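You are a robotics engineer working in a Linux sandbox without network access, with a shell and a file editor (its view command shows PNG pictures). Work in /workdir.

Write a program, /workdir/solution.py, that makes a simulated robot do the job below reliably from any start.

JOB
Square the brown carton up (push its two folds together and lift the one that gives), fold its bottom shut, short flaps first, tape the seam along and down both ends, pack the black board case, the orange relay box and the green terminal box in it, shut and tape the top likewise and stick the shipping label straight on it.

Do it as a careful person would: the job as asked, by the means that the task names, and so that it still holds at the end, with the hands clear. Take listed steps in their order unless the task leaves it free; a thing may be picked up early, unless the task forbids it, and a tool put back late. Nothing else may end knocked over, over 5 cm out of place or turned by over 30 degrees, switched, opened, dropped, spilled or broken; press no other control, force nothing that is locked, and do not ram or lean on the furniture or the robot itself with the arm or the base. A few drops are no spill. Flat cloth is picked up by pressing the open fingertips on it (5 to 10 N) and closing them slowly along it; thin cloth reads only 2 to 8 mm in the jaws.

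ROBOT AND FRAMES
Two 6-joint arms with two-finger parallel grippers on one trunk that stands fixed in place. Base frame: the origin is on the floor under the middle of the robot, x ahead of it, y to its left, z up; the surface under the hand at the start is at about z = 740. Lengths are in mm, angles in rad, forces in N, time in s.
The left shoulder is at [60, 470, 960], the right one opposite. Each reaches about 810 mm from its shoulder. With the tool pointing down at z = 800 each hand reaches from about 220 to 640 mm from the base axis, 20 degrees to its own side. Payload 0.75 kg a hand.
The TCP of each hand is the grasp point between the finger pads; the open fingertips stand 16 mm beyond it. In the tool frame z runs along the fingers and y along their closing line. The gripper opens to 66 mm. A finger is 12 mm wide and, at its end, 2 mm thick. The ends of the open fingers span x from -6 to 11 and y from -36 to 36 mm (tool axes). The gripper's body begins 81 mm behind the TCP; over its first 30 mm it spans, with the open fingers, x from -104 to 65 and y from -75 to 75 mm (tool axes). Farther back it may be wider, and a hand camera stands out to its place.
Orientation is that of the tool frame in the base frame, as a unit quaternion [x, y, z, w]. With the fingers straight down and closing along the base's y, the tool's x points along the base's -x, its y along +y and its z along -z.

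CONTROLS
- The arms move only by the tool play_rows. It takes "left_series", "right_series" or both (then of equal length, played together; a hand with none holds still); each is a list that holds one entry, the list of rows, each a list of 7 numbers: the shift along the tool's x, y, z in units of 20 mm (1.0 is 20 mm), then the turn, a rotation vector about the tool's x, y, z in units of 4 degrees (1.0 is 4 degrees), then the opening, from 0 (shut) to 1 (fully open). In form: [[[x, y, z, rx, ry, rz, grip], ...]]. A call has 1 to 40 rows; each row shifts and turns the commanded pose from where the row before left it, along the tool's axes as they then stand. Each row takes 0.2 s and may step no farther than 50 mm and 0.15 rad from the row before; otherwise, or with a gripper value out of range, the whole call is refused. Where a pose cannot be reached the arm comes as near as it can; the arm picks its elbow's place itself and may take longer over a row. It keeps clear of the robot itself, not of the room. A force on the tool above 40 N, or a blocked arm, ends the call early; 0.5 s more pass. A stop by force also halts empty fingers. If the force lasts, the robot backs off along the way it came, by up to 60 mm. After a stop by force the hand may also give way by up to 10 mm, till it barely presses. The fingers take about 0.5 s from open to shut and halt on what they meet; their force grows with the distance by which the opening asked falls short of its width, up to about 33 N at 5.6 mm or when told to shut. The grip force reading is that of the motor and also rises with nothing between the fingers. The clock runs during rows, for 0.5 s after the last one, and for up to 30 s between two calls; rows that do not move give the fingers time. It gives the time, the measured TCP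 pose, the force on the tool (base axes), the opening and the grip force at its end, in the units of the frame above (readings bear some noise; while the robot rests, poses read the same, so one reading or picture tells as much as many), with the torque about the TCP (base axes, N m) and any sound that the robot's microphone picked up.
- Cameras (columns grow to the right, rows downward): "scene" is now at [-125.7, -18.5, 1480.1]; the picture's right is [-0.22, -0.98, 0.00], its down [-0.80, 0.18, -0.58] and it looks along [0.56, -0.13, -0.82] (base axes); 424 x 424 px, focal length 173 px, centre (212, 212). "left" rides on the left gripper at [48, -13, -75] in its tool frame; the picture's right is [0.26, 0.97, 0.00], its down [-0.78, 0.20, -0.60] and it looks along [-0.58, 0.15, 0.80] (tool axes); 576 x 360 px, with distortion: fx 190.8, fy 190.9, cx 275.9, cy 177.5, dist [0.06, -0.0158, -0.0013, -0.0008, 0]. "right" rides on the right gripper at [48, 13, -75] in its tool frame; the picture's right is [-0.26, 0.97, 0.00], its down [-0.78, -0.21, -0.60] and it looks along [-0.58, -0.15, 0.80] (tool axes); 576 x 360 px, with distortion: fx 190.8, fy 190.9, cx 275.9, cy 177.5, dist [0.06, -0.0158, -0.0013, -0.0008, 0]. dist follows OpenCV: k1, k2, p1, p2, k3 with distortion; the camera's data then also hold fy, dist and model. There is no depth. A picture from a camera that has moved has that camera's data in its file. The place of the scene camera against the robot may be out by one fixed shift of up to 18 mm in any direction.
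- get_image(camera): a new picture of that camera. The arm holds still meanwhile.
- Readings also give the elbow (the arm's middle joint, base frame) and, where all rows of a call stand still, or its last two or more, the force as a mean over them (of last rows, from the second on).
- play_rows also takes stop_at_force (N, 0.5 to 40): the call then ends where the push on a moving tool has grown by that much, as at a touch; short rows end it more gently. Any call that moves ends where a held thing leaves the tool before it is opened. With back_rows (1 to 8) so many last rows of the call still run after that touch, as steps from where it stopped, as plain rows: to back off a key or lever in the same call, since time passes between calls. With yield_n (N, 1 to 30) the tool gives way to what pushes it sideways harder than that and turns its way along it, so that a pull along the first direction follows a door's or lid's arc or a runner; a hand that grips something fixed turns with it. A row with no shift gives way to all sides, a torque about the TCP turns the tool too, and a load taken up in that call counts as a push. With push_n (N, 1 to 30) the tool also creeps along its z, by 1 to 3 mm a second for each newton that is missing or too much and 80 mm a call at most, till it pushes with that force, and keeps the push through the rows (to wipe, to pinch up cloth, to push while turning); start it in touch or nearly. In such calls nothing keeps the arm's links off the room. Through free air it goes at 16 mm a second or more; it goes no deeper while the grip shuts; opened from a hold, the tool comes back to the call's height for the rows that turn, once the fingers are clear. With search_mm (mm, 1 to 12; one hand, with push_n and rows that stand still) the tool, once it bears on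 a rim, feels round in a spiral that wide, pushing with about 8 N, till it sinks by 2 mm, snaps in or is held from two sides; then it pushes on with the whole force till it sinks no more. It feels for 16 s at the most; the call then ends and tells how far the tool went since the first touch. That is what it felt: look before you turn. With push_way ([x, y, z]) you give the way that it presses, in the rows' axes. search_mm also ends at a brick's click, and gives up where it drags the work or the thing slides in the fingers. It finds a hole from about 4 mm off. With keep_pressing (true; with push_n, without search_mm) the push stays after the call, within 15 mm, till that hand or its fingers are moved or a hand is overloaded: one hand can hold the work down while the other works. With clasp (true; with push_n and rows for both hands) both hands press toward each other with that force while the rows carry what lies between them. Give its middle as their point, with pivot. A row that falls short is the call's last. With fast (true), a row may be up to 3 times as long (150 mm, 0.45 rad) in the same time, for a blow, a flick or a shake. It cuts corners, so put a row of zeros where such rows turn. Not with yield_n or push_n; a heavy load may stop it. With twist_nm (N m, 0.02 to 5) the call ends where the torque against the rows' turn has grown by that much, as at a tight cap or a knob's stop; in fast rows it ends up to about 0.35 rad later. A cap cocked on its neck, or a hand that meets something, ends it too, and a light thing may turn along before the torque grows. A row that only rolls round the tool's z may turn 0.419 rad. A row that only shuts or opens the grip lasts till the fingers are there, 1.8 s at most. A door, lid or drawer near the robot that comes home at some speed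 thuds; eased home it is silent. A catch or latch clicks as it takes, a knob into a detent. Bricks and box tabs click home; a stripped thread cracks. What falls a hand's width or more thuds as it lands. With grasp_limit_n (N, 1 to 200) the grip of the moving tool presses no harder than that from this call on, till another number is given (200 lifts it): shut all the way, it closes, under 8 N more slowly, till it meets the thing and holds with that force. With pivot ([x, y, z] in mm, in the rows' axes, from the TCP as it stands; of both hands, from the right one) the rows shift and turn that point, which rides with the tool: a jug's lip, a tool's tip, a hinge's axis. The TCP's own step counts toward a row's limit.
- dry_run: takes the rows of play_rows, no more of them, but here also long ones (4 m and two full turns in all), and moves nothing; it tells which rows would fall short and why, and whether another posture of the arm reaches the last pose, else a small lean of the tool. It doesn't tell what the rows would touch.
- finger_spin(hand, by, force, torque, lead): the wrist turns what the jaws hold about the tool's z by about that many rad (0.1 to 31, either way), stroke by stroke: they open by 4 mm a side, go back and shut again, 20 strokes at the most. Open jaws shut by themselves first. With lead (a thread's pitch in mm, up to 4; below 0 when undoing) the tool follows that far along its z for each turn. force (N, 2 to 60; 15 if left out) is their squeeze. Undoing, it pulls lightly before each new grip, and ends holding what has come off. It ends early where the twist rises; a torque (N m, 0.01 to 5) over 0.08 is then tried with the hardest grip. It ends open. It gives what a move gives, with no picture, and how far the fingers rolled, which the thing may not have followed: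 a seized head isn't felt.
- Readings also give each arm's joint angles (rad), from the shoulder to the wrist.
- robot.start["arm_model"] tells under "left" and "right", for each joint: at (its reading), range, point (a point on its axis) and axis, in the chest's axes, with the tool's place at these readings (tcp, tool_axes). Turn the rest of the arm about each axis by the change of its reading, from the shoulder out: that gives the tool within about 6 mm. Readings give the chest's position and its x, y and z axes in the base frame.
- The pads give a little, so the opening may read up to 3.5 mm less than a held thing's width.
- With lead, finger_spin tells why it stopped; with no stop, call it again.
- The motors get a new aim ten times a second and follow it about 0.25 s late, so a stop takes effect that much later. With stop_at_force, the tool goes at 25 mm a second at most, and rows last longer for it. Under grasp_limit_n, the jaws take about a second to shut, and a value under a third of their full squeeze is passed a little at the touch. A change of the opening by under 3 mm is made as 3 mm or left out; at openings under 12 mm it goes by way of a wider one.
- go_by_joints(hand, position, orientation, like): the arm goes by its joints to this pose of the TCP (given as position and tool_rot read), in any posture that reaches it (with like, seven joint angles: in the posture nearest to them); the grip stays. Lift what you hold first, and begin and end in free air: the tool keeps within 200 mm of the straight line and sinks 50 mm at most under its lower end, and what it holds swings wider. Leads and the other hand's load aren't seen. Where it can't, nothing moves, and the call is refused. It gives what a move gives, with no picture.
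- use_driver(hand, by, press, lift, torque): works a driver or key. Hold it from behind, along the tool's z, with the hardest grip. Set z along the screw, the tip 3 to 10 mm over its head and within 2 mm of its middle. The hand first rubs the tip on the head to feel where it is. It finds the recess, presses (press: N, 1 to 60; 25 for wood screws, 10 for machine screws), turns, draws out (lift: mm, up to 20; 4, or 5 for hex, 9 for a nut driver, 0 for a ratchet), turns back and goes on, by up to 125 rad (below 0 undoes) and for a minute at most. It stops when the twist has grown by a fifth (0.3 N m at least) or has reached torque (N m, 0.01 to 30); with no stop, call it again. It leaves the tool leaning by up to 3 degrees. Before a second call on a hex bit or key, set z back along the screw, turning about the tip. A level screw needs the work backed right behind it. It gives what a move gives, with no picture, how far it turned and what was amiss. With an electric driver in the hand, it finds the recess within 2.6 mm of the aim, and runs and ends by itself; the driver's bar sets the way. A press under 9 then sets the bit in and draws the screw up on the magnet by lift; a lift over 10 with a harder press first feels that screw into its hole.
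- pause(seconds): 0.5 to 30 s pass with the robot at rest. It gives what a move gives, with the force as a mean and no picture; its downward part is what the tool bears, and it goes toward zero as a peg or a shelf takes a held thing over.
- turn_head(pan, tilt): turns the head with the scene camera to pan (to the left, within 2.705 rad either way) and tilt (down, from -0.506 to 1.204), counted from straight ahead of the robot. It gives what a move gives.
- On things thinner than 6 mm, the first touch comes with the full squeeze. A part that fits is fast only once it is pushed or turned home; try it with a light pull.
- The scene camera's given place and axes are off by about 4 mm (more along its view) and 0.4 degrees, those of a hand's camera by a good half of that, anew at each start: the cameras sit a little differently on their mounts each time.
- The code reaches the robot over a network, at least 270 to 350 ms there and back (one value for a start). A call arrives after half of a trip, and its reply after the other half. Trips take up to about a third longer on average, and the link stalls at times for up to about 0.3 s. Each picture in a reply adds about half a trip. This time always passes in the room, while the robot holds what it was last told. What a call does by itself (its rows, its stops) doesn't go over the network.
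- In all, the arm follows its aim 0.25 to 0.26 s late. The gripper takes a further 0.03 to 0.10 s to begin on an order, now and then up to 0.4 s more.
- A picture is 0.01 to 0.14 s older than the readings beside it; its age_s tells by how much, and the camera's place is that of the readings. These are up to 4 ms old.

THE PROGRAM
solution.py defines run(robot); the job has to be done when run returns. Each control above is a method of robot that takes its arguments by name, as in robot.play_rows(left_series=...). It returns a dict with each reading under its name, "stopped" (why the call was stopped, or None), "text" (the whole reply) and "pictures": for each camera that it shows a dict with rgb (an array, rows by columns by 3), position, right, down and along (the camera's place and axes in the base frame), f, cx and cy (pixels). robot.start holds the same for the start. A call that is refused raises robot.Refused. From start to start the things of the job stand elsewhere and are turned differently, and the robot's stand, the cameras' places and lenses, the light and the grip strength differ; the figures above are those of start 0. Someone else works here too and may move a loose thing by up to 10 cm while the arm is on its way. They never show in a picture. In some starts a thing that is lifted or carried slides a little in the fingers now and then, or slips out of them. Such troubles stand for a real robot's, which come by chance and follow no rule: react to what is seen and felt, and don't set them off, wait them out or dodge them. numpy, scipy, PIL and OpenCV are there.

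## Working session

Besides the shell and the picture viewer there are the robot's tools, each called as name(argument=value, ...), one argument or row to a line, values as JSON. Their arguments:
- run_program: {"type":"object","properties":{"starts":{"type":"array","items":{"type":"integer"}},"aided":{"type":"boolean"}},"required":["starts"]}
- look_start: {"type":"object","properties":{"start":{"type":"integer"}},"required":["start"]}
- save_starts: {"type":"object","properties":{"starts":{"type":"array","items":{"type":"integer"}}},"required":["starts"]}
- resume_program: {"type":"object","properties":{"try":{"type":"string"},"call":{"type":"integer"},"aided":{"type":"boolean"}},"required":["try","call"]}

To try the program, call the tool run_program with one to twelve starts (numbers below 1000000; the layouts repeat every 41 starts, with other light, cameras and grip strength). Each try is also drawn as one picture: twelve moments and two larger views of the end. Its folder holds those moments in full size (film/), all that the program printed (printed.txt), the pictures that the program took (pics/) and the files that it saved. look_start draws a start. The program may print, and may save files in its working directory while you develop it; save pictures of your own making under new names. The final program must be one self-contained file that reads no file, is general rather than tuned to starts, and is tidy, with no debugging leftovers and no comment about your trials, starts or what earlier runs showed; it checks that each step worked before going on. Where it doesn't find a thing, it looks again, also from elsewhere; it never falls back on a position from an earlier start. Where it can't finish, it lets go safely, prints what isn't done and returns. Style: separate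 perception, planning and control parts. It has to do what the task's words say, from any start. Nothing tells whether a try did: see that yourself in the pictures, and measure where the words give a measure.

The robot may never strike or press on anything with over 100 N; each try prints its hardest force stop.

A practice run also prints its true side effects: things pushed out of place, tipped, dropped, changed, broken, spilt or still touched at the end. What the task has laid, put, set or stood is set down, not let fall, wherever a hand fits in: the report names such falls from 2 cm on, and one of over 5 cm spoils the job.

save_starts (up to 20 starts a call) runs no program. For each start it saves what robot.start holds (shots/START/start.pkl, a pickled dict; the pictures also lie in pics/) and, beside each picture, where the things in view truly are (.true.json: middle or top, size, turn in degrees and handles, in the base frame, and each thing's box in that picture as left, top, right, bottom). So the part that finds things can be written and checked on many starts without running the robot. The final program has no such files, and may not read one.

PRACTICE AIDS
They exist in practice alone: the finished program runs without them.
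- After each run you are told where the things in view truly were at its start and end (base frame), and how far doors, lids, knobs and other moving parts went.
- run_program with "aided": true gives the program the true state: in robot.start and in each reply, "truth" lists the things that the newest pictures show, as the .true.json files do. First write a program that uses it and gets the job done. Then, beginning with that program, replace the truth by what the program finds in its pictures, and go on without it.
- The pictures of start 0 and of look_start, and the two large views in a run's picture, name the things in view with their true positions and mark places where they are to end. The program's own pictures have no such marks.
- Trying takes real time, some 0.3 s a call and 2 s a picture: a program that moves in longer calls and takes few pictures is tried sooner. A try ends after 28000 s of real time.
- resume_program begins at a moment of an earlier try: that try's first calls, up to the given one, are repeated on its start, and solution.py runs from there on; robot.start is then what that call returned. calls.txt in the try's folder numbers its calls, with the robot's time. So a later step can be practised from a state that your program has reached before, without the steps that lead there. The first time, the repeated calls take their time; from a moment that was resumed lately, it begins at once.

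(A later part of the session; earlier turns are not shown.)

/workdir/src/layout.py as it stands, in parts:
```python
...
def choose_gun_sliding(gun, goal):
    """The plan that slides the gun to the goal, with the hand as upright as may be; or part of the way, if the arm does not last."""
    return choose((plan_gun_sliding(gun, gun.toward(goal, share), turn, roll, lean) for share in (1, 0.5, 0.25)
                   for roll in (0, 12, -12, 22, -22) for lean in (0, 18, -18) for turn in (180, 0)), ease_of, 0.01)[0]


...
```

View /workdir/v/a1.png

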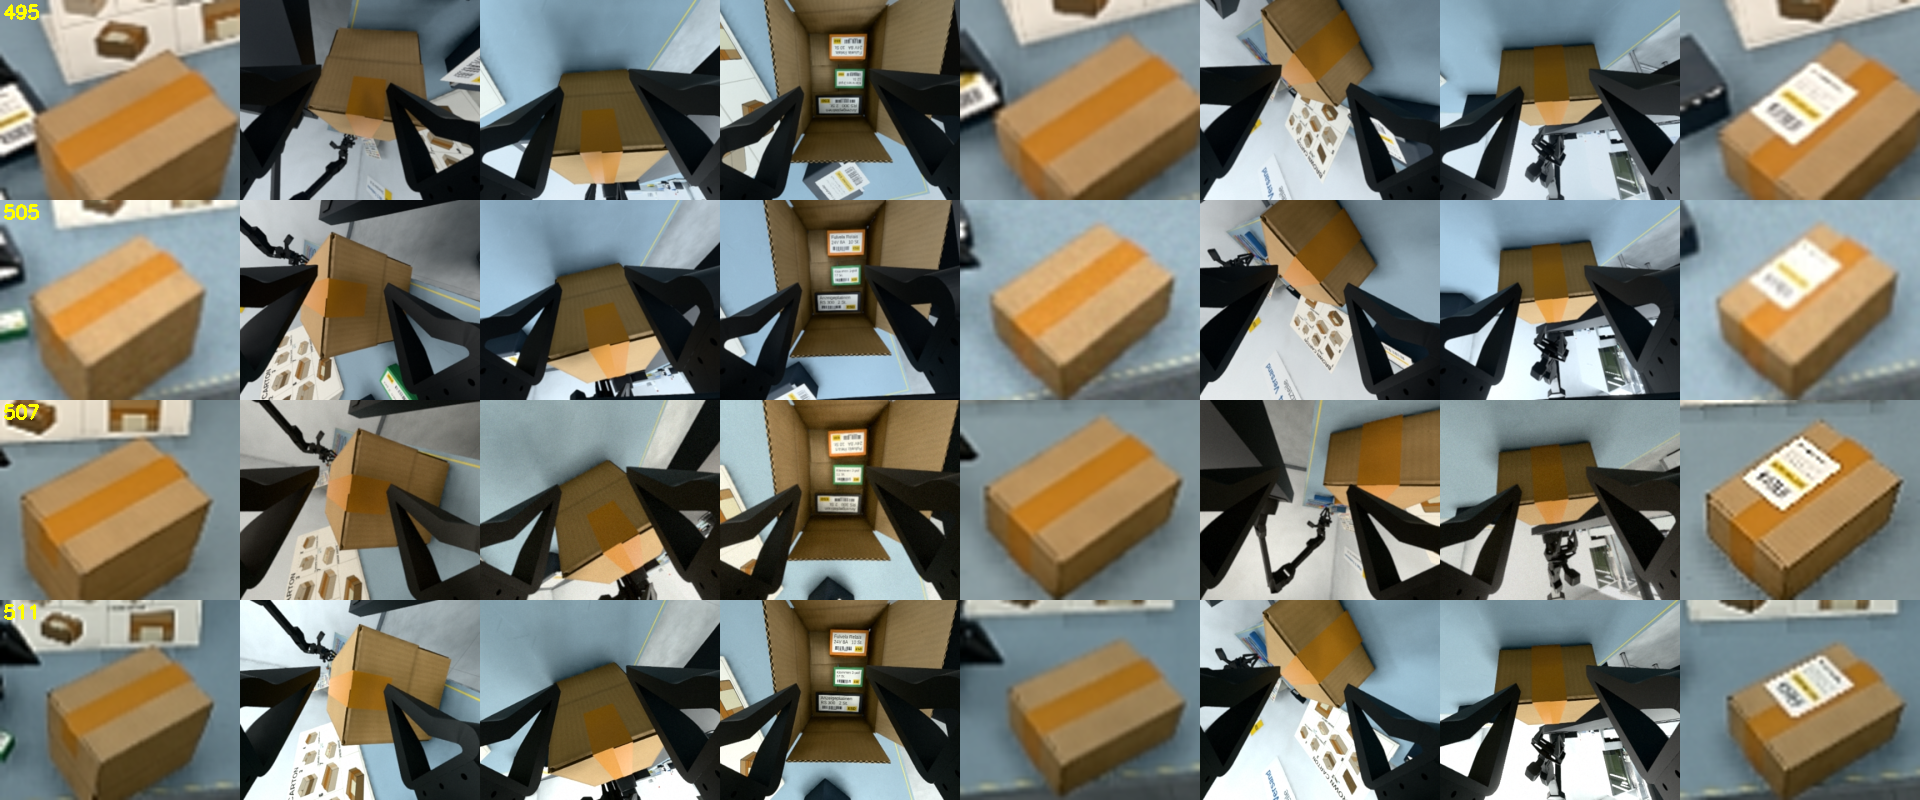

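View /workdir/v/a2.png

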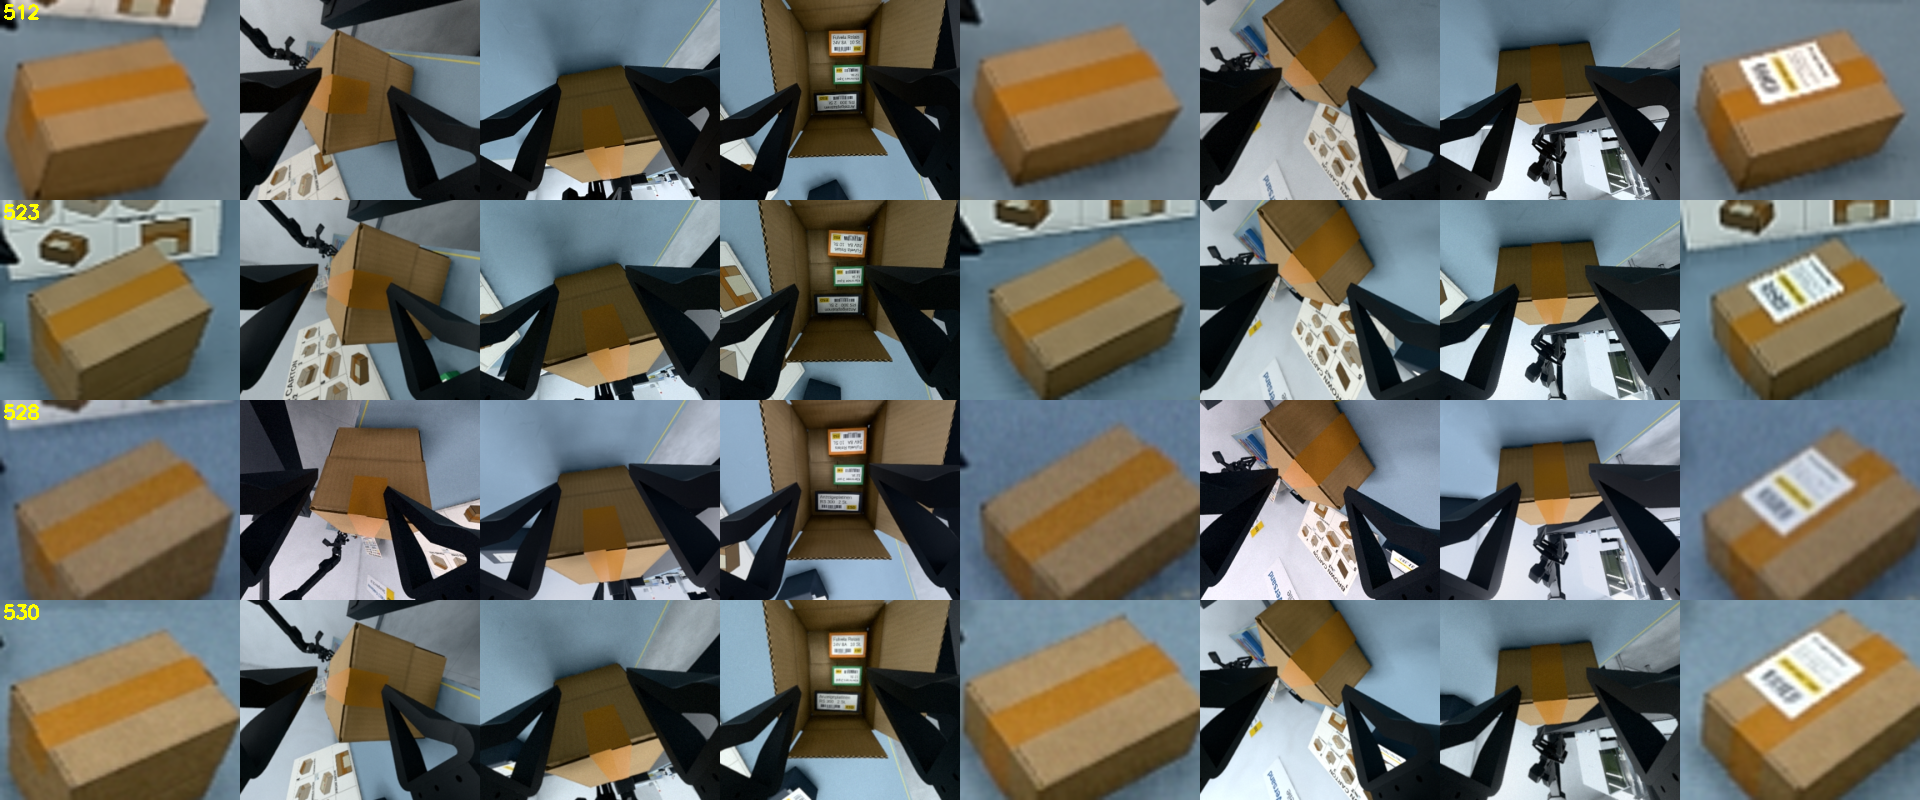

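```bash
cd /workdir && sed -i 's/for turn in (180, 0)), ease_of, 0.01)\[0\]/for turn in (180, 0)), ease_of, 0.08)[0]/' src/layout.py && ./mk final && grep -c "ease_of, 0.08" solution.py && grep -n "come_clear\|leeway\|_gun_sliding" solution.py | cut -c1-170 && cp solution.py /tmp/solution_097.py && cp -r src /tmp/src_097 && python3 -c "import solution; print('ok')"; ls runs | grep -o 'start[0-9]*' | sort -u | grep -E 'start(57[4-9]|5[89][0-9]|6[01][0-9])$'
```

```text
16:55:03 2730 lines
1
1278:def plan_gun_sliding(gun, goal, turn, roll, lean):
1567:def choose_gun_sliding(gun, goal):
1569:    return choose((plan_gun_sliding(gun, gun.toward(goal, share), turn, roll, lean) for share in (1, 0.5, 0.25)
1628:        self.leeway = 7                            # how much less merit will do for the flat carton's place
1681:                and min(self.flat_merits(flat.place)) > min(15, *self.flat_merits(self.flat)) - self.leeway)
1727:        self.leeway = min(self.leeway + 3, 13)
2163:    def come_clear(self, hand):
2216:                                                     *(((self.hands.come_clear, hand), (self.hands.park, hand)) for hand in hands)):
2240:            self.hands.come_clear(hand)
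2401:            self.hands.perform(self.grasp_gun(lambda gun: choose_gun_sliding(gun, goal)))
ok
```

run_program(
  starts=[518,513,575,580,586,591,595,599,600,602,606,611],
)

```text
start 518: the program ran to its end; ended at 1795 s after 743 calls; force stops 0; side effects: none; picture: runs/097_start518/film.png
truly, at the start (base frame, mm): brown carton middle [423.0, -123.0, 742.0], turned -99.0 degrees; black board case middle [348.0, 216.0, 753.0], turned -8.0 degrees; brown carton inside top [381.0, -117.0, 818.0], turned -99.0 degrees; orange relay box middle [337.0, 68.0, 757.0], turned -66.0 degrees; green terminal box middle [440.0, 73.0, 755.0], turned 142.0 degrees; shipping label middle [535.0, 110.0, 815.0], turned -90.0 degrees; brown carton back bottom flap middle [314.0, -258.0, 751.0], turned to 0.0 degrees (shut 90.0, open 0.0); brown carton front bottom flap middle [337.0, -110.0, 742.0], turned to 0.0 degrees (shut 90.0, open 0.0); brown carton left bottom flap middle [347.0, -75.0, 748.0], turned to 0.0 degrees (shut 90.0, open 0.0); brown carton back wall middle [399.0, -271.0, 751.0], turned to 178.0 degrees (shut 90.0, open 0.0); brown carton left wall middle [428.0, -88.0, 748.0], turned to 2.0 degrees (shut 90.0, open 0.0); label feeder middle [561.0, 110.0, 777.0], turned -90.0 degrees; brown carton back top flap middle [484.0, -285.0, 751.0], turned to 0.0 degrees (shut 90.0, open 0.0); brown carton front top flap middle [508.0, -137.0, 742.0], turned to 0.0 degrees (shut 90.0, open 0.0); brown carton left top flap middle [510.0, -102.0, 748.0], turned to 0.0 degrees (shut 90.0, open 0.0)
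truly, at the end (base frame, mm): brown carton middle [445.0, -129.0, 790.0], turned -62.0 degrees; shipping label middle [406.0, -150.0, 840.0], turned -152.0 degrees
truly, parts that move: brown carton back bottom flap turns from 90 (shut) to 0 (open) degrees: 0 at the start, -1.6 to 90.3 on the way, 90 at the end; brown carton front bottom flap turns from 90 (shut) to 0 (open) degrees: 0 at the start, -0.2 to 90.3 on the way, 90 at the end; brown carton left bottom flap turns from 90 (shut) to 0 (open) degrees: 0 at the start, 0 to 97.6 on the way, 89.7 at the end; brown carton back wall turns from 90 (shut) to 0 (open) degrees: 178 at the start, 45 to 178 on the way, 90.4 at the end; brown carton left wall turns from 90 (shut) to 0 (open) degrees: 2 at the start, 2 to 135.1 on the way, 89.6 at the end; brown carton back top flap turns from 90 (shut) to 0 (open) degrees: 0 at the start, -66.9 to 90.3 on the way, 89.8 at the end; brown carton front top flap turns from 90 (shut) to 0 (open) degrees: 0 at the start, -6.3 to 90.3 on the way, 90.3 at the end; brown carton left top flap turns from 90 (shut) to 0 (open) degrees: 0 at the start, 0 to 90 on the way, 90 at the end
The carton is packed, taped and labelled.

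start 513: the program ran to its end; ended at 1708 s after 739 calls; force stops 0; side effects: none; picture: runs/097_start513/film.png
truly, at the start (base frame, mm): brown carton middle [405.0, -104.0, 742.0], turned -79.0 degrees; black board case middle [330.0, 250.0, 753.0], turned 90.0 degrees; brown carton inside top [363.0, -112.0, 818.0], turned -79.0 degrees; orange relay box middle [438.0, 96.0, 757.0], turned -47.0 degrees; green terminal box middle [304.0, 118.0, 755.0], turned 139.0 degrees; shipping label middle [566.0, 227.0, 815.0], turned -73.0 degrees; brown carton left bottom flap middle [317.0, -85.0, 748.0], turned to 0.0 degrees (shut 90.0, open 0.0); brown carton front bottom flap middle [320.0, -120.0, 742.0], turned to 0.0 degrees (shut 90.0, open 0.0); brown carton left wall middle [398.0, -69.0, 748.0], turned to 2.0 degrees (shut 90.0, open 0.0); brown carton left top flap middle [479.0, -54.0, 748.0], turned to 0.0 degrees (shut 90.0, open 0.0); label feeder middle [591.0, 235.0, 777.0], turned -73.0 degrees; brown carton back bottom flap middle [349.0, -267.0, 751.0], turned to 0.0 degrees (shut 90.0, open 0.0); brown carton back wall middle [433.0, -251.0, 751.0], turned to 178.0 degrees (shut 90.0, open 0.0); brown carton front top flap middle [489.0, -87.0, 742.0], turned to 0.0 degrees (shut 90.0, open 0.0); brown carton back top flap middle [518.0, -235.0, 751.0], turned to 0.0 degrees (shut 90.0, open 0.0)
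truly, at the end (base frame, mm): shipping label middle [411.0, -148.0, 840.0], turned -153.0 degrees
truly, parts that move: brown carton left bottom flap turns from 90 (shut) to 0 (open) degrees: 0 at the start, 0 to 98.1 on the way, 89.7 at the end; brown carton front bottom flap turns from 90 (shut) to 0 (open) degrees: 0 at the start, 0 to 90.3 on the way, 90 at the end; brown carton left wall turns from 90 (shut) to 0 (open) degrees: 2 at the start, 2 to 135.1 on the way, 89.6 at the end; brown carton left top flap turns from 90 (shut) to 0 (open) degrees: 0 at the start, 0 to 90 on the way, 90 at the end; brown carton back bottom flap turns from 90 (shut) to 0 (open) degrees: 0 at the start, -3.1 to 90.3 on the way, 90 at the end; brown carton back wall turns from 90 (shut) to 0 (open) degrees: 178 at the start, 45 to 178 on the way, 90.4 at the end; brown carton front top flap turns from 90 (shut) to 0 (open) degrees: 0 at the start, -7.6 to 90.3 on the way, 90.3 at the end; brown carton back top flap turns from 90 (shut) to 0 (open) degrees: 0 at the start, -66.1 to 90.3 on the way, 89.7 at the end
The carton is packed, taped and labelled.

start 575: the program ran to its end; ended at 1828 s after 797 calls; force stops 0; side effects: none; picture: runs/097_start575/film.png
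truly, at the start (base frame, mm): brown carton middle [418.0, -223.0, 742.0], turned -88.0 degrees; black board case middle [355.0, 125.0, 753.0], turned -2.0 degrees; brown carton inside top [376.0, -225.0, 818.0], turned -88.0 degrees; orange relay box middle [303.0, -68.0, 757.0], turned -179.0 degrees; green terminal box middle [476.0, -51.0, 755.0], turned 150.0 degrees; shipping label middle [506.0, 129.0, 815.0], turned -106.0 degrees; brown carton back bottom flap middle [338.0, -376.0, 751.0], turned to 0.0 degrees (shut 90.0, open 0.0); brown carton back wall middle [424.0, -373.0, 751.0], turned to 178.0 degrees (shut 90.0, open 0.0); brown carton front bottom flap middle [332.0, -226.0, 742.0], turned to 0.0 degrees (shut 90.0, open 0.0); brown carton left bottom flap middle [334.0, -191.0, 748.0], turned to 0.0 degrees (shut 90.0, open 0.0); brown carton left wall middle [416.0, -188.0, 748.0], turned to 2.0 degrees (shut 90.0, open 0.0); brown carton back top flap middle [510.0, -369.0, 751.0], turned to 0.0 degrees (shut 90.0, open 0.0); label feeder middle [531.0, 122.0, 777.0], turned -106.0 degrees; brown carton front top flap middle [504.0, -219.0, 742.0], turned to 0.0 degrees (shut 90.0, open 0.0); brown carton left top flap middle [499.0, -184.0, 748.0], turned to 0.0 degrees (shut 90.0, open 0.0); blue tape gun middle [466.0, -541.0, 769.0], turned -16.0 degrees
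truly, at the end (base frame, mm): shipping label middle [404.0, -155.0, 840.0], turned -153.0 degrees
truly, parts that move: brown carton back bottom flap turns from 90 (shut) to 0 (open) degrees: 0 at the start, -2.2 to 90.3 on the way, 90 at the end; brown carton back wall turns from 90 (shut) to 0 (open) degrees: 178 at the start, 45 to 178 on the way, 90.4 at the end; brown carton front bottom flap turns from 90 (shut) to 0 (open) degrees: 0 at the start, -0.6 to 90.3 on the way, 90 at the end; brown carton left bottom flap turns from 90 (shut) to 0 (open) degrees: 0 at the start, 0 to 101 on the way, 89.7 at the end; brown carton left wall turns from 90 (shut) to 0 (open) degrees: 2 at the start, 2 to 135.1 on the way, 89.6 at the end; brown carton back top flap turns from 90 (shut) to 0 (open) degrees: 0 at the start, -65.8 to 90.3 on the way, 89.7 at the end; brown carton front top flap turns from 90 (shut) to 0 (open) degrees: 0 at the start, -6.7 to 90.3 on the way, 90.3 at the end; brown carton left top flap turns from 90 (shut) to 0 (open) degrees: 0 at the start, 0 to 99.7 on the way, 90 at the end
The carton is packed, taped and labelled.

start 580: the program ran to its end; ended at 2284 s after 1008 calls; force stops 0; side effects: none; picture: runs/097_start580/film.png
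truly, at the start (base frame, mm): brown carton middle [428.0, -152.0, 742.0], turned -63.0 degrees; black board case middle [421.0, 177.0, 753.0], turned 167.0 degrees; brown carton inside top [391.0, -171.0, 818.0], turned -63.0 degrees; orange relay box middle [321.0, 62.0, 757.0], turned -115.0 degrees; green terminal box middle [423.0, 57.0, 755.0], turned -67.0 degrees; shipping label middle [560.0, 103.0, 815.0], turned -99.0 degrees; brown carton back bottom flap middle [419.0, -325.0, 751.0], turned to 0.0 degrees (shut 90.0, open 0.0); brown carton back wall middle [496.0, -286.0, 751.0], turned to 178.0 degrees (shut 90.0, open 0.0); brown carton back top flap middle [573.0, -246.0, 751.0], turned to 0.0 degrees (shut 90.0, open 0.0); blue tape gun middle [450.0, -502.0, 769.0], turned -10.0 degrees; brown carton front bottom flap middle [351.0, -191.0, 742.0], turned to 0.0 degrees (shut 90.0, open 0.0); brown carton left bottom flap middle [339.0, -158.0, 748.0], turned to 0.0 degrees (shut 90.0, open 0.0); brown carton left wall middle [413.0, -121.0, 748.0], turned to 2.0 degrees (shut 90.0, open 0.0); brown carton front top flap middle [505.0, -113.0, 742.0], turned to 0.0 degrees (shut 90.0, open 0.0); brown carton left top flap middle [486.0, -83.0, 748.0], turned to 0.0 degrees (shut 90.0, open 0.0); label feeder middle [586.0, 99.0, 777.0], turned -99.0 degrees
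truly, at the end (base frame, mm): brown carton middle [464.0, -127.0, 790.0], turned -60.0 degrees; shipping label middle [428.0, -153.0, 840.0], turned -149.0 degrees
truly, parts that move: brown carton back bottom flap turns from 90 (shut) to 0 (open) degrees: 0 at the start, -2.2 to 90.3 on the way, 90 at the end; brown carton back wall turns from 90 (shut) to 0 (open) degrees: 178 at the start, 45 to 178 on the way, 90.4 at the end; brown carton back top flap turns from 90 (shut) to 0 (open) degrees: 0 at the start, -69 to 90.3 on the way, 89.8 at the end; brown carton front bottom flap turns from 90 (shut) to 0 (open) degrees: 0 at the start, -0.9 to 90.3 on the way, 90 at the end; brown carton left bottom flap turns from 90 (shut) to 0 (open) degrees: 0 at the start, -0.1 to 98.2 on the way, 89.7 at the end; brown carton left wall turns from 90 (shut) to 0 (open) degrees: 2 at the start, 2 to 135 on the way, 89.6 at the end; brown carton front top flap turns from 90 (shut) to 0 (open) degrees: 0 at the start, -6.8 to 90.3 on the way, 90.3 at the end; brown carton left top flap turns from 90 (shut) to 0 (open) degrees: 0 at the start, 0 to 90 on the way, 90 at the end
The carton is packed, taped and labelled.

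start 586: the program ran to its end; ended at 1907 s after 791 calls; force stops 0; side effects: none; picture: runs/097_start586/film.png
truly, at the start (base frame, mm): brown carton middle [466.0, -225.0, 742.0], turned -75.0 degrees; black board case middle [519.0, 188.0, 753.0], turned -25.0 degrees; brown carton inside top [425.0, -236.0, 818.0], turned -75.0 degrees; orange relay box middle [328.0, 73.0, 757.0], turned -80.0 degrees; green terminal box middle [420.0, 10.0, 755.0], turned -35.0 degrees; shipping label middle [541.0, 44.0, 815.0], turned -76.0 degrees; brown carton back bottom flap middle [421.0, -392.0, 751.0], turned to 0.0 degrees (shut 90.0, open 0.0); brown carton back wall middle [504.0, -370.0, 751.0], turned to 178.0 degrees (shut 90.0, open 0.0); brown carton front bottom flap middle [382.0, -247.0, 742.0], turned to 0.0 degrees (shut 90.0, open 0.0); brown carton left bottom flap middle [377.0, -212.0, 748.0], turned to 0.0 degrees (shut 90.0, open 0.0); brown carton left wall middle [457.0, -191.0, 748.0], turned to 2.0 degrees (shut 90.0, open 0.0); brown carton back top flap middle [587.0, -348.0, 751.0], turned to 0.0 degrees (shut 90.0, open 0.0); label feeder middle [566.0, 50.0, 777.0], turned -76.0 degrees; blue tape gun middle [479.0, -563.0, 769.0], turned 20.0 degrees; brown carton left top flap middle [536.0, -170.0, 748.0], turned to 0.0 degrees (shut 90.0, open 0.0)
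truly, at the end (base frame, mm): brown carton middle [460.0, -138.0, 790.0], turned -62.0 degrees; shipping label middle [421.0, -158.0, 840.0], turned -152.0 degrees
truly, parts that move: brown carton back bottom flap turns from 90 (shut) to 0 (open) degrees: 0 at the start, -1.8 to 90.3 on the way, 90 at the end; brown carton back wall turns from 90 (shut) to 0 (open) degrees: 178 at the start, 45 to 178 on the way, 90.5 at the end; brown carton front bottom flap turns from 90 (shut) to 0 (open) degrees: 0 at the start, -0.2 to 90.3 on the way, 90 at the end; brown carton left bottom flap turns from 90 (shut) to 0 (open) degrees: 0 at the start, 0 to 99.3 on the way, 89.7 at the end; brown carton left wall turns from 90 (shut) to 0 (open) degrees: 2 at the start, 2 to 135 on the way, 89.5 at the end; brown carton back top flap turns from 90 (shut) to 0 (open) degrees: 0 at the start, -65.5 to 90.3 on the way, 89.7 at the end; brown carton left top flap turns from 90 (shut) to 0 (open) degrees: 0 at the start, 0 to 90 on the way, 90 at the end; brown carton front top flap turns from 90 (shut) to 0 (open) degrees: 0 at the start, -6.3 to 90.3 on the way, 90.3 at the end
Trouble: the orange relay box is out of the right hand's reach
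The carton is packed, taped and labelled.

start 591: the program ran to its end; ended at 1711 s after 726 calls; force stops 0; side effects: none; picture: runs/097_start591/film.png
truly, at the start (base frame, mm): brown carton middle [425.0, -135.0, 742.0], turned -90.0 degrees; black board case middle [479.0, 236.0, 753.0], turned 173.0 degrees; brown carton inside top [383.0, -135.0, 818.0], turned -90.0 degrees; orange relay box middle [367.0, 69.0, 757.0], turned 174.0 degrees; green terminal box middle [341.0, 196.0, 755.0], turned 76.0 degrees; shipping label middle [535.0, 110.0, 815.0], turned -90.0 degrees; brown carton front bottom flap middle [339.0, -135.0, 742.0], turned to 0.0 degrees (shut 90.0, open 0.0); brown carton left bottom flap middle [343.0, -100.0, 748.0], turned to 0.0 degrees (shut 90.0, open 0.0); brown carton left wall middle [425.0, -100.0, 748.0], turned to 2.0 degrees (shut 90.0, open 0.0); brown carton back bottom flap middle [339.0, -285.0, 751.0], turned to 0.0 degrees (shut 90.0, open 0.0); brown carton back wall middle [425.0, -285.0, 751.0], turned to 178.0 degrees (shut 90.0, open 0.0); brown carton front top flap middle [511.0, -135.0, 742.0], turned to 0.0 degrees (shut 90.0, open 0.0); brown carton left top flap middle [507.0, -100.0, 748.0], turned to 0.0 degrees (shut 90.0, open 0.0); brown carton back top flap middle [511.0, -285.0, 751.0], turned to 0.0 degrees (shut 90.0, open 0.0); label feeder middle [561.0, 110.0, 777.0], turned -90.0 degrees; blue tape gun middle [449.0, -533.0, 769.0], turned 5.0 degrees
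truly, at the end (base frame, mm): brown carton middle [457.0, -133.0, 790.0], turned -63.0 degrees; shipping label middle [418.0, -152.0, 840.0], turned -153.0 degrees
truly, parts that move: brown carton front bottom flap turns from 90 (shut) to 0 (open) degrees: 0 at the start, 0 to 90.3 on the way, 90 at the end; brown carton left bottom flap turns from 90 (shut) to 0 (open) degrees: 0 at the start, 0 to 97.4 on the way, 89.7 at the end; brown carton left wall turns from 90 (shut) to 0 (open) degrees: 2 at the start, 2 to 135 on the way, 89.4 at the end; brown carton back bottom flap turns from 90 (shut) to 0 (open) degrees: 0 at the start, -1.7 to 90.3 on the way, 90 at the end; brown carton back wall turns from 90 (shut) to 0 (open) degrees: 178 at the start, 45 to 178 on the way, 90.6 at the end; brown carton front top flap turns from 90 (shut) to 0 (open) degrees: 0 at the start, -6.2 to 90.3 on the way, 90.3 at the end; brown carton left top flap turns from 90 (shut) to 0 (open) degrees: 0 at the start, 0 to 98.3 on the way, 90 at the end; brown carton back top flap turns from 90 (shut) to 0 (open) degrees: 0 at the start, -66.6 to 90.3 on the way, 89.6 at the end
Trouble: the left fingers read 0 mm instead of 54 mm
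The carton is packed, taped and labelled.

start 595: the program ran to its end; ended at 1754 s after 745 calls; force stops 1, the hardest at 40 N; side effects: none; picture: runs/097_start595/film.png
truly, at the start (base frame, mm): brown carton middle [405.0, -104.0, 742.0], turned -79.0 degrees; black board case middle [330.0, 250.0, 753.0], turned 90.0 degrees; brown carton inside top [363.0, -112.0, 818.0], turned -79.0 degrees; orange relay box middle [438.0, 96.0, 757.0], turned -47.0 degrees; green terminal box middle [303.0, 118.0, 755.0], turned 139.0 degrees; shipping label middle [566.0, 227.0, 815.0], turned -73.0 degrees; label feeder middle [591.0, 235.0, 777.0], turned -73.0 degrees; brown carton left wall middle [398.0, -69.0, 748.0], turned to 2.0 degrees (shut 90.0, open 0.0); brown carton left top flap middle [479.0, -53.0, 748.0], turned to 0.0 degrees (shut 90.0, open 0.0); brown carton left bottom flap middle [317.0, -85.0, 748.0], turned to 0.0 degrees (shut 90.0, open 0.0); brown carton front top flap middle [490.0, -87.0, 742.0], turned to 0.0 degrees (shut 90.0, open 0.0); brown carton front bottom flap middle [320.0, -120.0, 742.0], turned to 0.0 degrees (shut 90.0, open 0.0); brown carton back bottom flap middle [349.0, -267.0, 751.0], turned to 0.0 degrees (shut 90.0, open 0.0); brown carton back wall middle [433.0, -251.0, 751.0], turned to 178.0 degrees (shut 90.0, open 0.0); brown carton back top flap middle [518.0, -234.0, 751.0], turned to 0.0 degrees (shut 90.0, open 0.0)
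truly, at the end (base frame, mm): shipping label middle [419.0, -143.0, 840.0], turned -151.0 degrees
truly, parts that move: brown carton left wall turns from 90 (shut) to 0 (open) degrees: 2 at the start, 2 to 135.1 on the way, 89.7 at the end; brown carton left top flap turns from 90 (shut) to 0 (open) degrees: 0 at the start, 0 to 90 on the way, 90 at the end; brown carton left bottom flap turns from 90 (shut) to 0 (open) degrees: 0 at the start, 0 to 99.1 on the way, 89.7 at the end; brown carton front top flap turns from 90 (shut) to 0 (open) degrees: 0 at the start, -6.3 to 90.3 on the way, 90.3 at the end; brown carton front bottom flap turns from 90 (shut) to 0 (open) degrees: 0 at the start, -1.2 to 90.3 on the way, 90 at the end; brown carton back bottom flap turns from 90 (shut) to 0 (open) degrees: 0 at the start, -3.1 to 90.3 on the way, 90 at the end; brown carton back wall turns from 90 (shut) to 0 (open) degrees: 178 at the start, 45 to 178 on the way, 90.3 at the end; brown carton back top flap turns from 90 (shut) to 0 (open) degrees: 0 at the start, -66.7 to 90.3 on the way, 89.8 at the end
Trouble: a move ended early: stopped in row 7 (left hand): the force on the tool passed its limit at 40 N (the readings are from after the stop); the commanded pose is now the measured one
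The carton is packed, taped and labelled.

start 599: the program ran to its end; ended at 2186 s after 914 calls; force stops 0; side effects: none; picture: runs/097_start599/film.png
truly, at the start (base frame, mm): brown carton middle [459.0, -297.0, 742.0], turned -67.0 degrees; black board case middle [490.0, 24.0, 753.0], turned 70.0 degrees; brown carton inside top [420.0, -314.0, 818.0], turned -67.0 degrees; orange relay box middle [333.0, 54.0, 757.0], turned 15.0 degrees; green terminal box middle [463.0, -97.0, 755.0], turned -17.0 degrees; shipping label middle [602.0, -21.0, 815.0], turned -73.0 degrees; brown carton left bottom flap middle [369.0, -297.0, 748.0], turned to 0.0 degrees (shut 90.0, open 0.0); brown carton front bottom flap middle [379.0, -331.0, 742.0], turned to 0.0 degrees (shut 90.0, open 0.0); brown carton left wall middle [445.0, -265.0, 748.0], turned to 2.0 degrees (shut 90.0, open 0.0); brown carton back bottom flap middle [438.0, -469.0, 751.0], turned to 0.0 degrees (shut 90.0, open 0.0); brown carton back wall middle [517.0, -435.0, 751.0], turned to 178.0 degrees (shut 90.0, open 0.0); brown carton left top flap middle [521.0, -233.0, 748.0], turned to 0.0 degrees (shut 90.0, open 0.0); brown carton front top flap middle [538.0, -264.0, 742.0], turned to 0.0 degrees (shut 90.0, open 0.0); brown carton back top flap middle [597.0, -402.0, 751.0], turned to 0.0 degrees (shut 90.0, open 0.0); label feeder middle [627.0, -13.0, 777.0], turned -73.0 degrees; blue tape gun middle [478.0, -637.0, 769.0], turned -10.0 degrees
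truly, at the end (base frame, mm): brown carton middle [484.0, -179.0, 790.0], turned -44.0 degrees; shipping label middle [450.0, -216.0, 840.0], turned -134.0 degrees
truly, parts that move: brown carton left bottom flap turns from 90 (shut) to 0 (open) degrees: 0 at the start, 0 to 100.5 on the way, 89.7 at the end; brown carton front bottom flap turns from 90 (shut) to 0 (open) degrees: 0 at the start, -0.6 to 90.3 on the way, 90 at the end; brown carton left wall turns from 90 (shut) to 0 (open) degrees: 2 at the start, 2 to 135.1 on the way, 89.5 at the end; brown carton back bottom flap turns from 90 (shut) to 0 (open) degrees: 0 at the start, -1.7 to 90.3 on the way, 90 at the end; brown carton back wall turns from 90 (shut) to 0 (open) degrees: 178 at the start, 45 to 178 on the way, 90.5 at the end; brown carton left top flap turns from 90 (shut) to 0 (open) degrees: 0 at the start, 0 to 97.5 on the way, 90 at the end; brown carton front top flap turns from 90 (shut) to 0 (open) degrees: 0 at the start, -5.9 to 90.3 on the way, 90.3 at the end; brown carton back top flap turns from 90 (shut) to 0 (open) degrees: 0 at the start, -71.4 to 90.3 on the way, 89.7 at the end
Trouble: the green terminal box is out of the right hand's reach
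Trouble: the green terminal box is out of the right hand's reach
The carton is packed, taped and labelled.

start 600: the program ran to its end; ended at 1737 s after 759 calls; force stops 0; side effects: none; picture: runs/097_start600/film.png
truly, at the start (base frame, mm): brown carton middle [423.0, -123.0, 742.0], turned -99.0 degrees; black board case middle [348.0, 216.0, 753.0], turned -8.0 degrees; brown carton inside top [381.0, -117.0, 818.0], turned -99.0 degrees; orange relay box middle [337.0, 68.0, 757.0], turned -66.0 degrees; green terminal box middle [440.0, 73.0, 755.0], turned 142.0 degrees; shipping label middle [535.0, 110.0, 815.0], turned -90.0 degrees; brown carton left bottom flap middle [347.0, -76.0, 748.0], turned to 0.0 degrees (shut 90.0, open 0.0); brown carton front bottom flap middle [337.0, -110.0, 742.0], turned to 0.0 degrees (shut 90.0, open 0.0); brown carton left wall middle [428.0, -89.0, 748.0], turned to 2.0 degrees (shut 90.0, open 0.0); brown carton back bottom flap middle [314.0, -258.0, 751.0], turned to 0.0 degrees (shut 90.0, open 0.0); brown carton back wall middle [399.0, -271.0, 751.0], turned to 178.0 degrees (shut 90.0, open 0.0); brown carton left top flap middle [510.0, -102.0, 748.0], turned to 0.0 degrees (shut 90.0, open 0.0); brown carton front top flap middle [508.0, -137.0, 742.0], turned to 0.0 degrees (shut 90.0, open 0.0); label feeder middle [561.0, 110.0, 777.0], turned -90.0 degrees; brown carton back top flap middle [484.0, -285.0, 751.0], turned to 0.0 degrees (shut 90.0, open 0.0)
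truly, at the end (base frame, mm): brown carton middle [454.0, -129.0, 790.0], turned -60.0 degrees; shipping label middle [409.0, -150.0, 840.0], turned -150.0 degrees
truly, parts that move: brown carton left bottom flap turns from 90 (shut) to 0 (open) degrees: 0 at the start, 0 to 99.3 on the way, 89.7 at the end; brown carton front bottom flap turns from 90 (shut) to 0 (open) degrees: 0 at the start, -1.4 to 90.3 on the way, 90 at the end; brown carton left wall turns from 90 (shut) to 0 (open) degrees: 2 at the start, 2 to 135.1 on the way, 89.6 at the end; brown carton back bottom flap turns from 90 (shut) to 0 (open) degrees: 0 at the start, -3.6 to 90.3 on the way, 90 at the end; brown carton back wall turns from 90 (shut) to 0 (open) degrees: 178 at the start, 45 to 178 on the way, 90.4 at the end; brown carton left top flap turns from 90 (shut) to 0 (open) degrees: 0 at the start, 0 to 90.6 on the way, 90 at the end; brown carton front top flap turns from 90 (shut) to 0 (open) degrees: 0 at the start, -7.8 to 90.3 on the way, 90.3 at the end; brown carton back top flap turns from 90 (shut) to 0 (open) degrees: 0 at the start, -64.1 to 90.3 on the way, 89.7 at the end
The carton is packed, taped and labelled.

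start 602: the program ran to its end; ended at 1984 s after 826 calls; force stops 0; side effects: none; picture: runs/097_start602/film.png
truly, at the start (base frame, mm): brown carton middle [370.0, -58.0, 742.0], turned -68.0 degrees; black board case middle [514.0, 247.0, 753.0], turned -111.0 degrees; brown carton inside top [331.0, -74.0, 818.0], turned -68.0 degrees; orange relay box middle [325.0, 130.0, 757.0], turned -82.0 degrees; green terminal box middle [409.0, 156.0, 755.0], turned -76.0 degrees; shipping label middle [562.0, 81.0, 815.0], turned -97.0 degrees; brown carton left bottom flap middle [280.0, -56.0, 748.0], turned to 0.0 degrees (shut 90.0, open 0.0); brown carton front bottom flap middle [290.0, -90.0, 742.0], turned to 0.0 degrees (shut 90.0, open 0.0); brown carton left wall middle [357.0, -25.0, 748.0], turned to 2.0 degrees (shut 90.0, open 0.0); brown carton back bottom flap middle [345.0, -229.0, 751.0], turned to 0.0 degrees (shut 90.0, open 0.0); brown carton back wall middle [425.0, -197.0, 751.0], turned to 178.0 degrees (shut 90.0, open 0.0); brown carton left top flap middle [434.0, 5.0, 748.0], turned to 0.0 degrees (shut 90.0, open 0.0); brown carton front top flap middle [450.0, -26.0, 742.0], turned to 0.0 degrees (shut 90.0, open 0.0); brown carton back top flap middle [505.0, -165.0, 751.0], turned to 0.0 degrees (shut 90.0, open 0.0); label feeder middle [588.0, 78.0, 777.0], turned -97.0 degrees; blue tape gun middle [456.0, -444.0, 769.0], turned 10.0 degrees
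truly, at the end (base frame, mm): brown carton middle [443.0, -137.0, 790.0], turned -67.0 degrees; shipping label middle [397.0, -149.0, 840.0], turned -156.0 degrees
truly, parts that move: brown carton left bottom flap turns from 90 (shut) to 0 (open) degrees: 0 at the start, 0 to 90 on the way, 89.7 at the end; brown carton front bottom flap turns from 90 (shut) to 0 (open) degrees: 0 at the start, -8.6 to 90.3 on the way, 90 at the end; brown carton left wall turns from 90 (shut) to 0 (open) degrees: 2 at the start, 2 to 135.1 on the way, 90.1 at the end; brown carton back bottom flap turns from 90 (shut) to 0 (open) degrees: 0 at the start, -4.9 to 90.3 on the way, 90 at the end; brown carton back wall turns from 90 (shut) to 0 (open) degrees: 178 at the start, 45 to 178 on the way, 89.9 at the end; brown carton left top flap turns from 90 (shut) to 0 (open) degrees: 0 at the start, 0 to 98.1 on the way, 90 at the end; brown carton front top flap turns from 90 (shut) to 0 (open) degrees: 0 at the start, -7.3 to 90.3 on the way, 90.3 at the end; brown carton back top flap turns from 90 (shut) to 0 (open) degrees: 0 at the start, -66.6 to 90.3 on the way, 89.8 at the end
Trouble: the left hand is held up
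Trouble: the left hand is held up
The carton is packed, taped and labelled.

start 606: the program ran to its end; ended at 1795 s after 743 calls; force stops 0; side effects: none; picture: runs/097_start606/film.png
truly, at the start (base frame, mm): brown carton middle [416.0, -85.0, 742.0], turned -62.0 degrees; black board case middle [391.0, 309.0, 753.0], turned 88.0 degrees; brown carton inside top [379.0, -105.0, 818.0], turned -62.0 degrees; orange relay box middle [530.0, 276.0, 757.0], turned -115.0 degrees; green terminal box middle [438.0, 164.0, 755.0], turned 24.0 degrees; shipping label middle [645.0, 205.0, 815.0], turned -105.0 degrees; brown carton left bottom flap middle [327.0, -93.0, 748.0], turned to 0.0 degrees (shut 90.0, open 0.0); brown carton left wall middle [399.0, -54.0, 748.0], turned to 2.0 degrees (shut 90.0, open 0.0); brown carton front bottom flap middle [340.0, -126.0, 742.0], turned to 0.0 degrees (shut 90.0, open 0.0); brown carton left top flap middle [472.0, -15.0, 748.0], turned to 0.0 degrees (shut 90.0, open 0.0); brown carton front top flap middle [492.0, -44.0, 742.0], turned to 0.0 degrees (shut 90.0, open 0.0); brown carton back bottom flap middle [410.0, -258.0, 751.0], turned to 0.0 degrees (shut 90.0, open 0.0); brown carton back wall middle [486.0, -217.0, 751.0], turned to 178.0 degrees (shut 90.0, open 0.0); brown carton back top flap middle [562.0, -177.0, 751.0], turned to 0.0 degrees (shut 90.0, open 0.0); label feeder middle [670.0, 199.0, 777.0], turned -105.0 degrees
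truly, at the end (base frame, mm): brown carton middle [450.0, -132.0, 790.0], turned -64.0 degrees; shipping label middle [404.0, -151.0, 840.0], turned -153.0 degrees
truly, parts that move: brown carton left bottom flap turns from 90 (shut) to 0 (open) degrees: 0 at the start, 0 to 97.8 on the way, 89.7 at the end; brown carton left wall turns from 90 (shut) to 0 (open) degrees: 2 at the start, 2 to 135 on the way, 89.7 at the end; brown carton front bottom flap turns from 90 (shut) to 0 (open) degrees: 0 at the start, -1.5 to 90.3 on the way, 90 at the end; brown carton left top flap turns from 90 (shut) to 0 (open) degrees: 0 at the start, 0 to 90 on the way, 90 at the end; brown carton front top flap turns from 90 (shut) to 0 (open) degrees: 0 at the start, -5.1 to 90.3 on the way, 90.3 at the end; brown carton back bottom flap turns from 90 (shut) to 0 (open) degrees: 0 at the start, -2.4 to 90.3 on the way, 90 at the end; brown carton back wall turns from 90 (shut) to 0 (open) degrees: 178 at the start, 45 to 178 on the way, 90.3 at the end; brown carton back top flap turns from 90 (shut) to 0 (open) degrees: 0 at the start, -67.3 to 90.3 on the way, 89.7 at the end
The carton is packed, taped and labelled.

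start 611: the program ran to its end; ended at 2030 s after 851 calls; force stops 0; side effects: none; picture: runs/097_start611/film.png
truly, at the start (base frame, mm): black board case middle [460.0, 217.0, 753.0], turned 156.0 degrees; brown carton inside top [454.0, -174.0, 818.0], turned -93.0 degrees; orange relay box middle [337.0, 100.0, 757.0], turned -27.0 degrees; green terminal box middle [329.0, 229.0, 755.0], turned 123.0 degrees; shipping label middle [585.0, 110.0, 815.0], turned -90.0 degrees; brown carton front bottom flap middle [410.0, -172.0, 742.0], turned to 0.0 degrees (shut 90.0, open 0.0); brown carton left bottom flap middle [416.0, -137.0, 748.0], turned to 0.0 degrees (shut 90.0, open 0.0); brown carton back bottom flap middle [403.0, -321.0, 751.0], turned to 0.0 degrees (shut 90.0, open 0.0); brown carton left wall middle [498.0, -141.0, 748.0], turned to 2.0 degrees (shut 90.0, open 0.0); brown carton back wall middle [489.0, -325.0, 751.0], turned to 178.0 degrees (shut 90.0, open 0.0); brown carton left top flap middle [580.0, -144.0, 748.0], turned to 0.0 degrees (shut 90.0, open 0.0); brown carton front top flap middle [583.0, -180.0, 742.0], turned to 0.0 degrees (shut 90.0, open 0.0); brown carton back top flap middle [576.0, -329.0, 751.0], turned to 0.0 degrees (shut 90.0, open 0.0)
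truly, at the end (base frame, mm): brown carton middle [460.0, -122.0, 790.0], turned -59.0 degrees; shipping label middle [423.0, -147.0, 840.0], turned -149.0 degrees
truly, parts that move: brown carton front bottom flap turns from 90 (shut) to 0 (open) degrees: 0 at the start, -1 to 90.3 on the way, 90 at the end; brown carton left bottom flap turns from 90 (shut) to 0 (open) degrees: 0 at the start, 0 to 99.7 on the way, 89.7 at the end; brown carton back bottom flap turns from 90 (shut) to 0 (open) degrees: 0 at the start, -1.9 to 90.3 on the way, 90 at the end; brown carton left wall turns from 90 (shut) to 0 (open) degrees: 2 at the start, 2 to 135 on the way, 89.6 at the end; brown carton back wall turns from 90 (shut) to 0 (open) degrees: 178 at the start, 45 to 178 on the way, 90.4 at the end; brown carton left top flap turns from 90 (shut) to 0 (open) degrees: 0 at the start, 0 to 90 on the way, 90 at the end; brown carton front top flap turns from 90 (shut) to 0 (open) degrees: 0 at the start, -6 to 90.3 on the way, 90.3 at the end; brown carton back top flap turns from 90 (shut) to 0 (open) degrees: 0 at the start, -66.2 to 90.3 on the way, 89.9 at the end
The carton is packed, taped and labelled.
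```

```bash
cd /workdir && python3 v/ver.py 097 518 513 575 580 586 591 2>&1 | tail -8 | cut -c1-200; cp v/a.png v/a1.png; cp v/b.png v/b1.png; python3 v/ver.py 097 595 599 600 602 606 611 2>&1 | tail -8 | cut -c1-200; cp v/a.png v/a2.png; ls -la --time-style=full-iso v/b.png | cut -c30-; cmp solution.py /tmp/solution_097.py && echo same; grep -nE "open\(|pickle|imwrite|truth|dev_run|TODO|start [0-9]|np\.load" solution.py | head; grep -n "print(" solution.py | cut -c1-140; grep -h "^import\|^from" solution.py | tr '\n' ';'
```

```text
518 2 [97, 182]
513 2 [91, 178]
575 2 [93, 178]
580 4 [93, 180, 220, 260]
586 2 [93, 185]
591 2 [91, 179]
595 2 [91, 179]
599 2 [95, 195]
600 2 [97, 184]
602 2 [107, 194]
606 2 [89, 174]
611 3 [91, 176, 216]
74 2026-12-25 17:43:04.853718251 +0000 v/b.png
same
2205:        print("Not done: " + "; ".join(self.undone) if self.undone else "The carton is packed, taped and labelled.")
2213:                print("Trouble:", trouble)
import contextlib;import copy;import dataclasses;import functools;import itertools;import types;import cv2;import numpy as np;from scipy.spatial.transform import Rotation;
```

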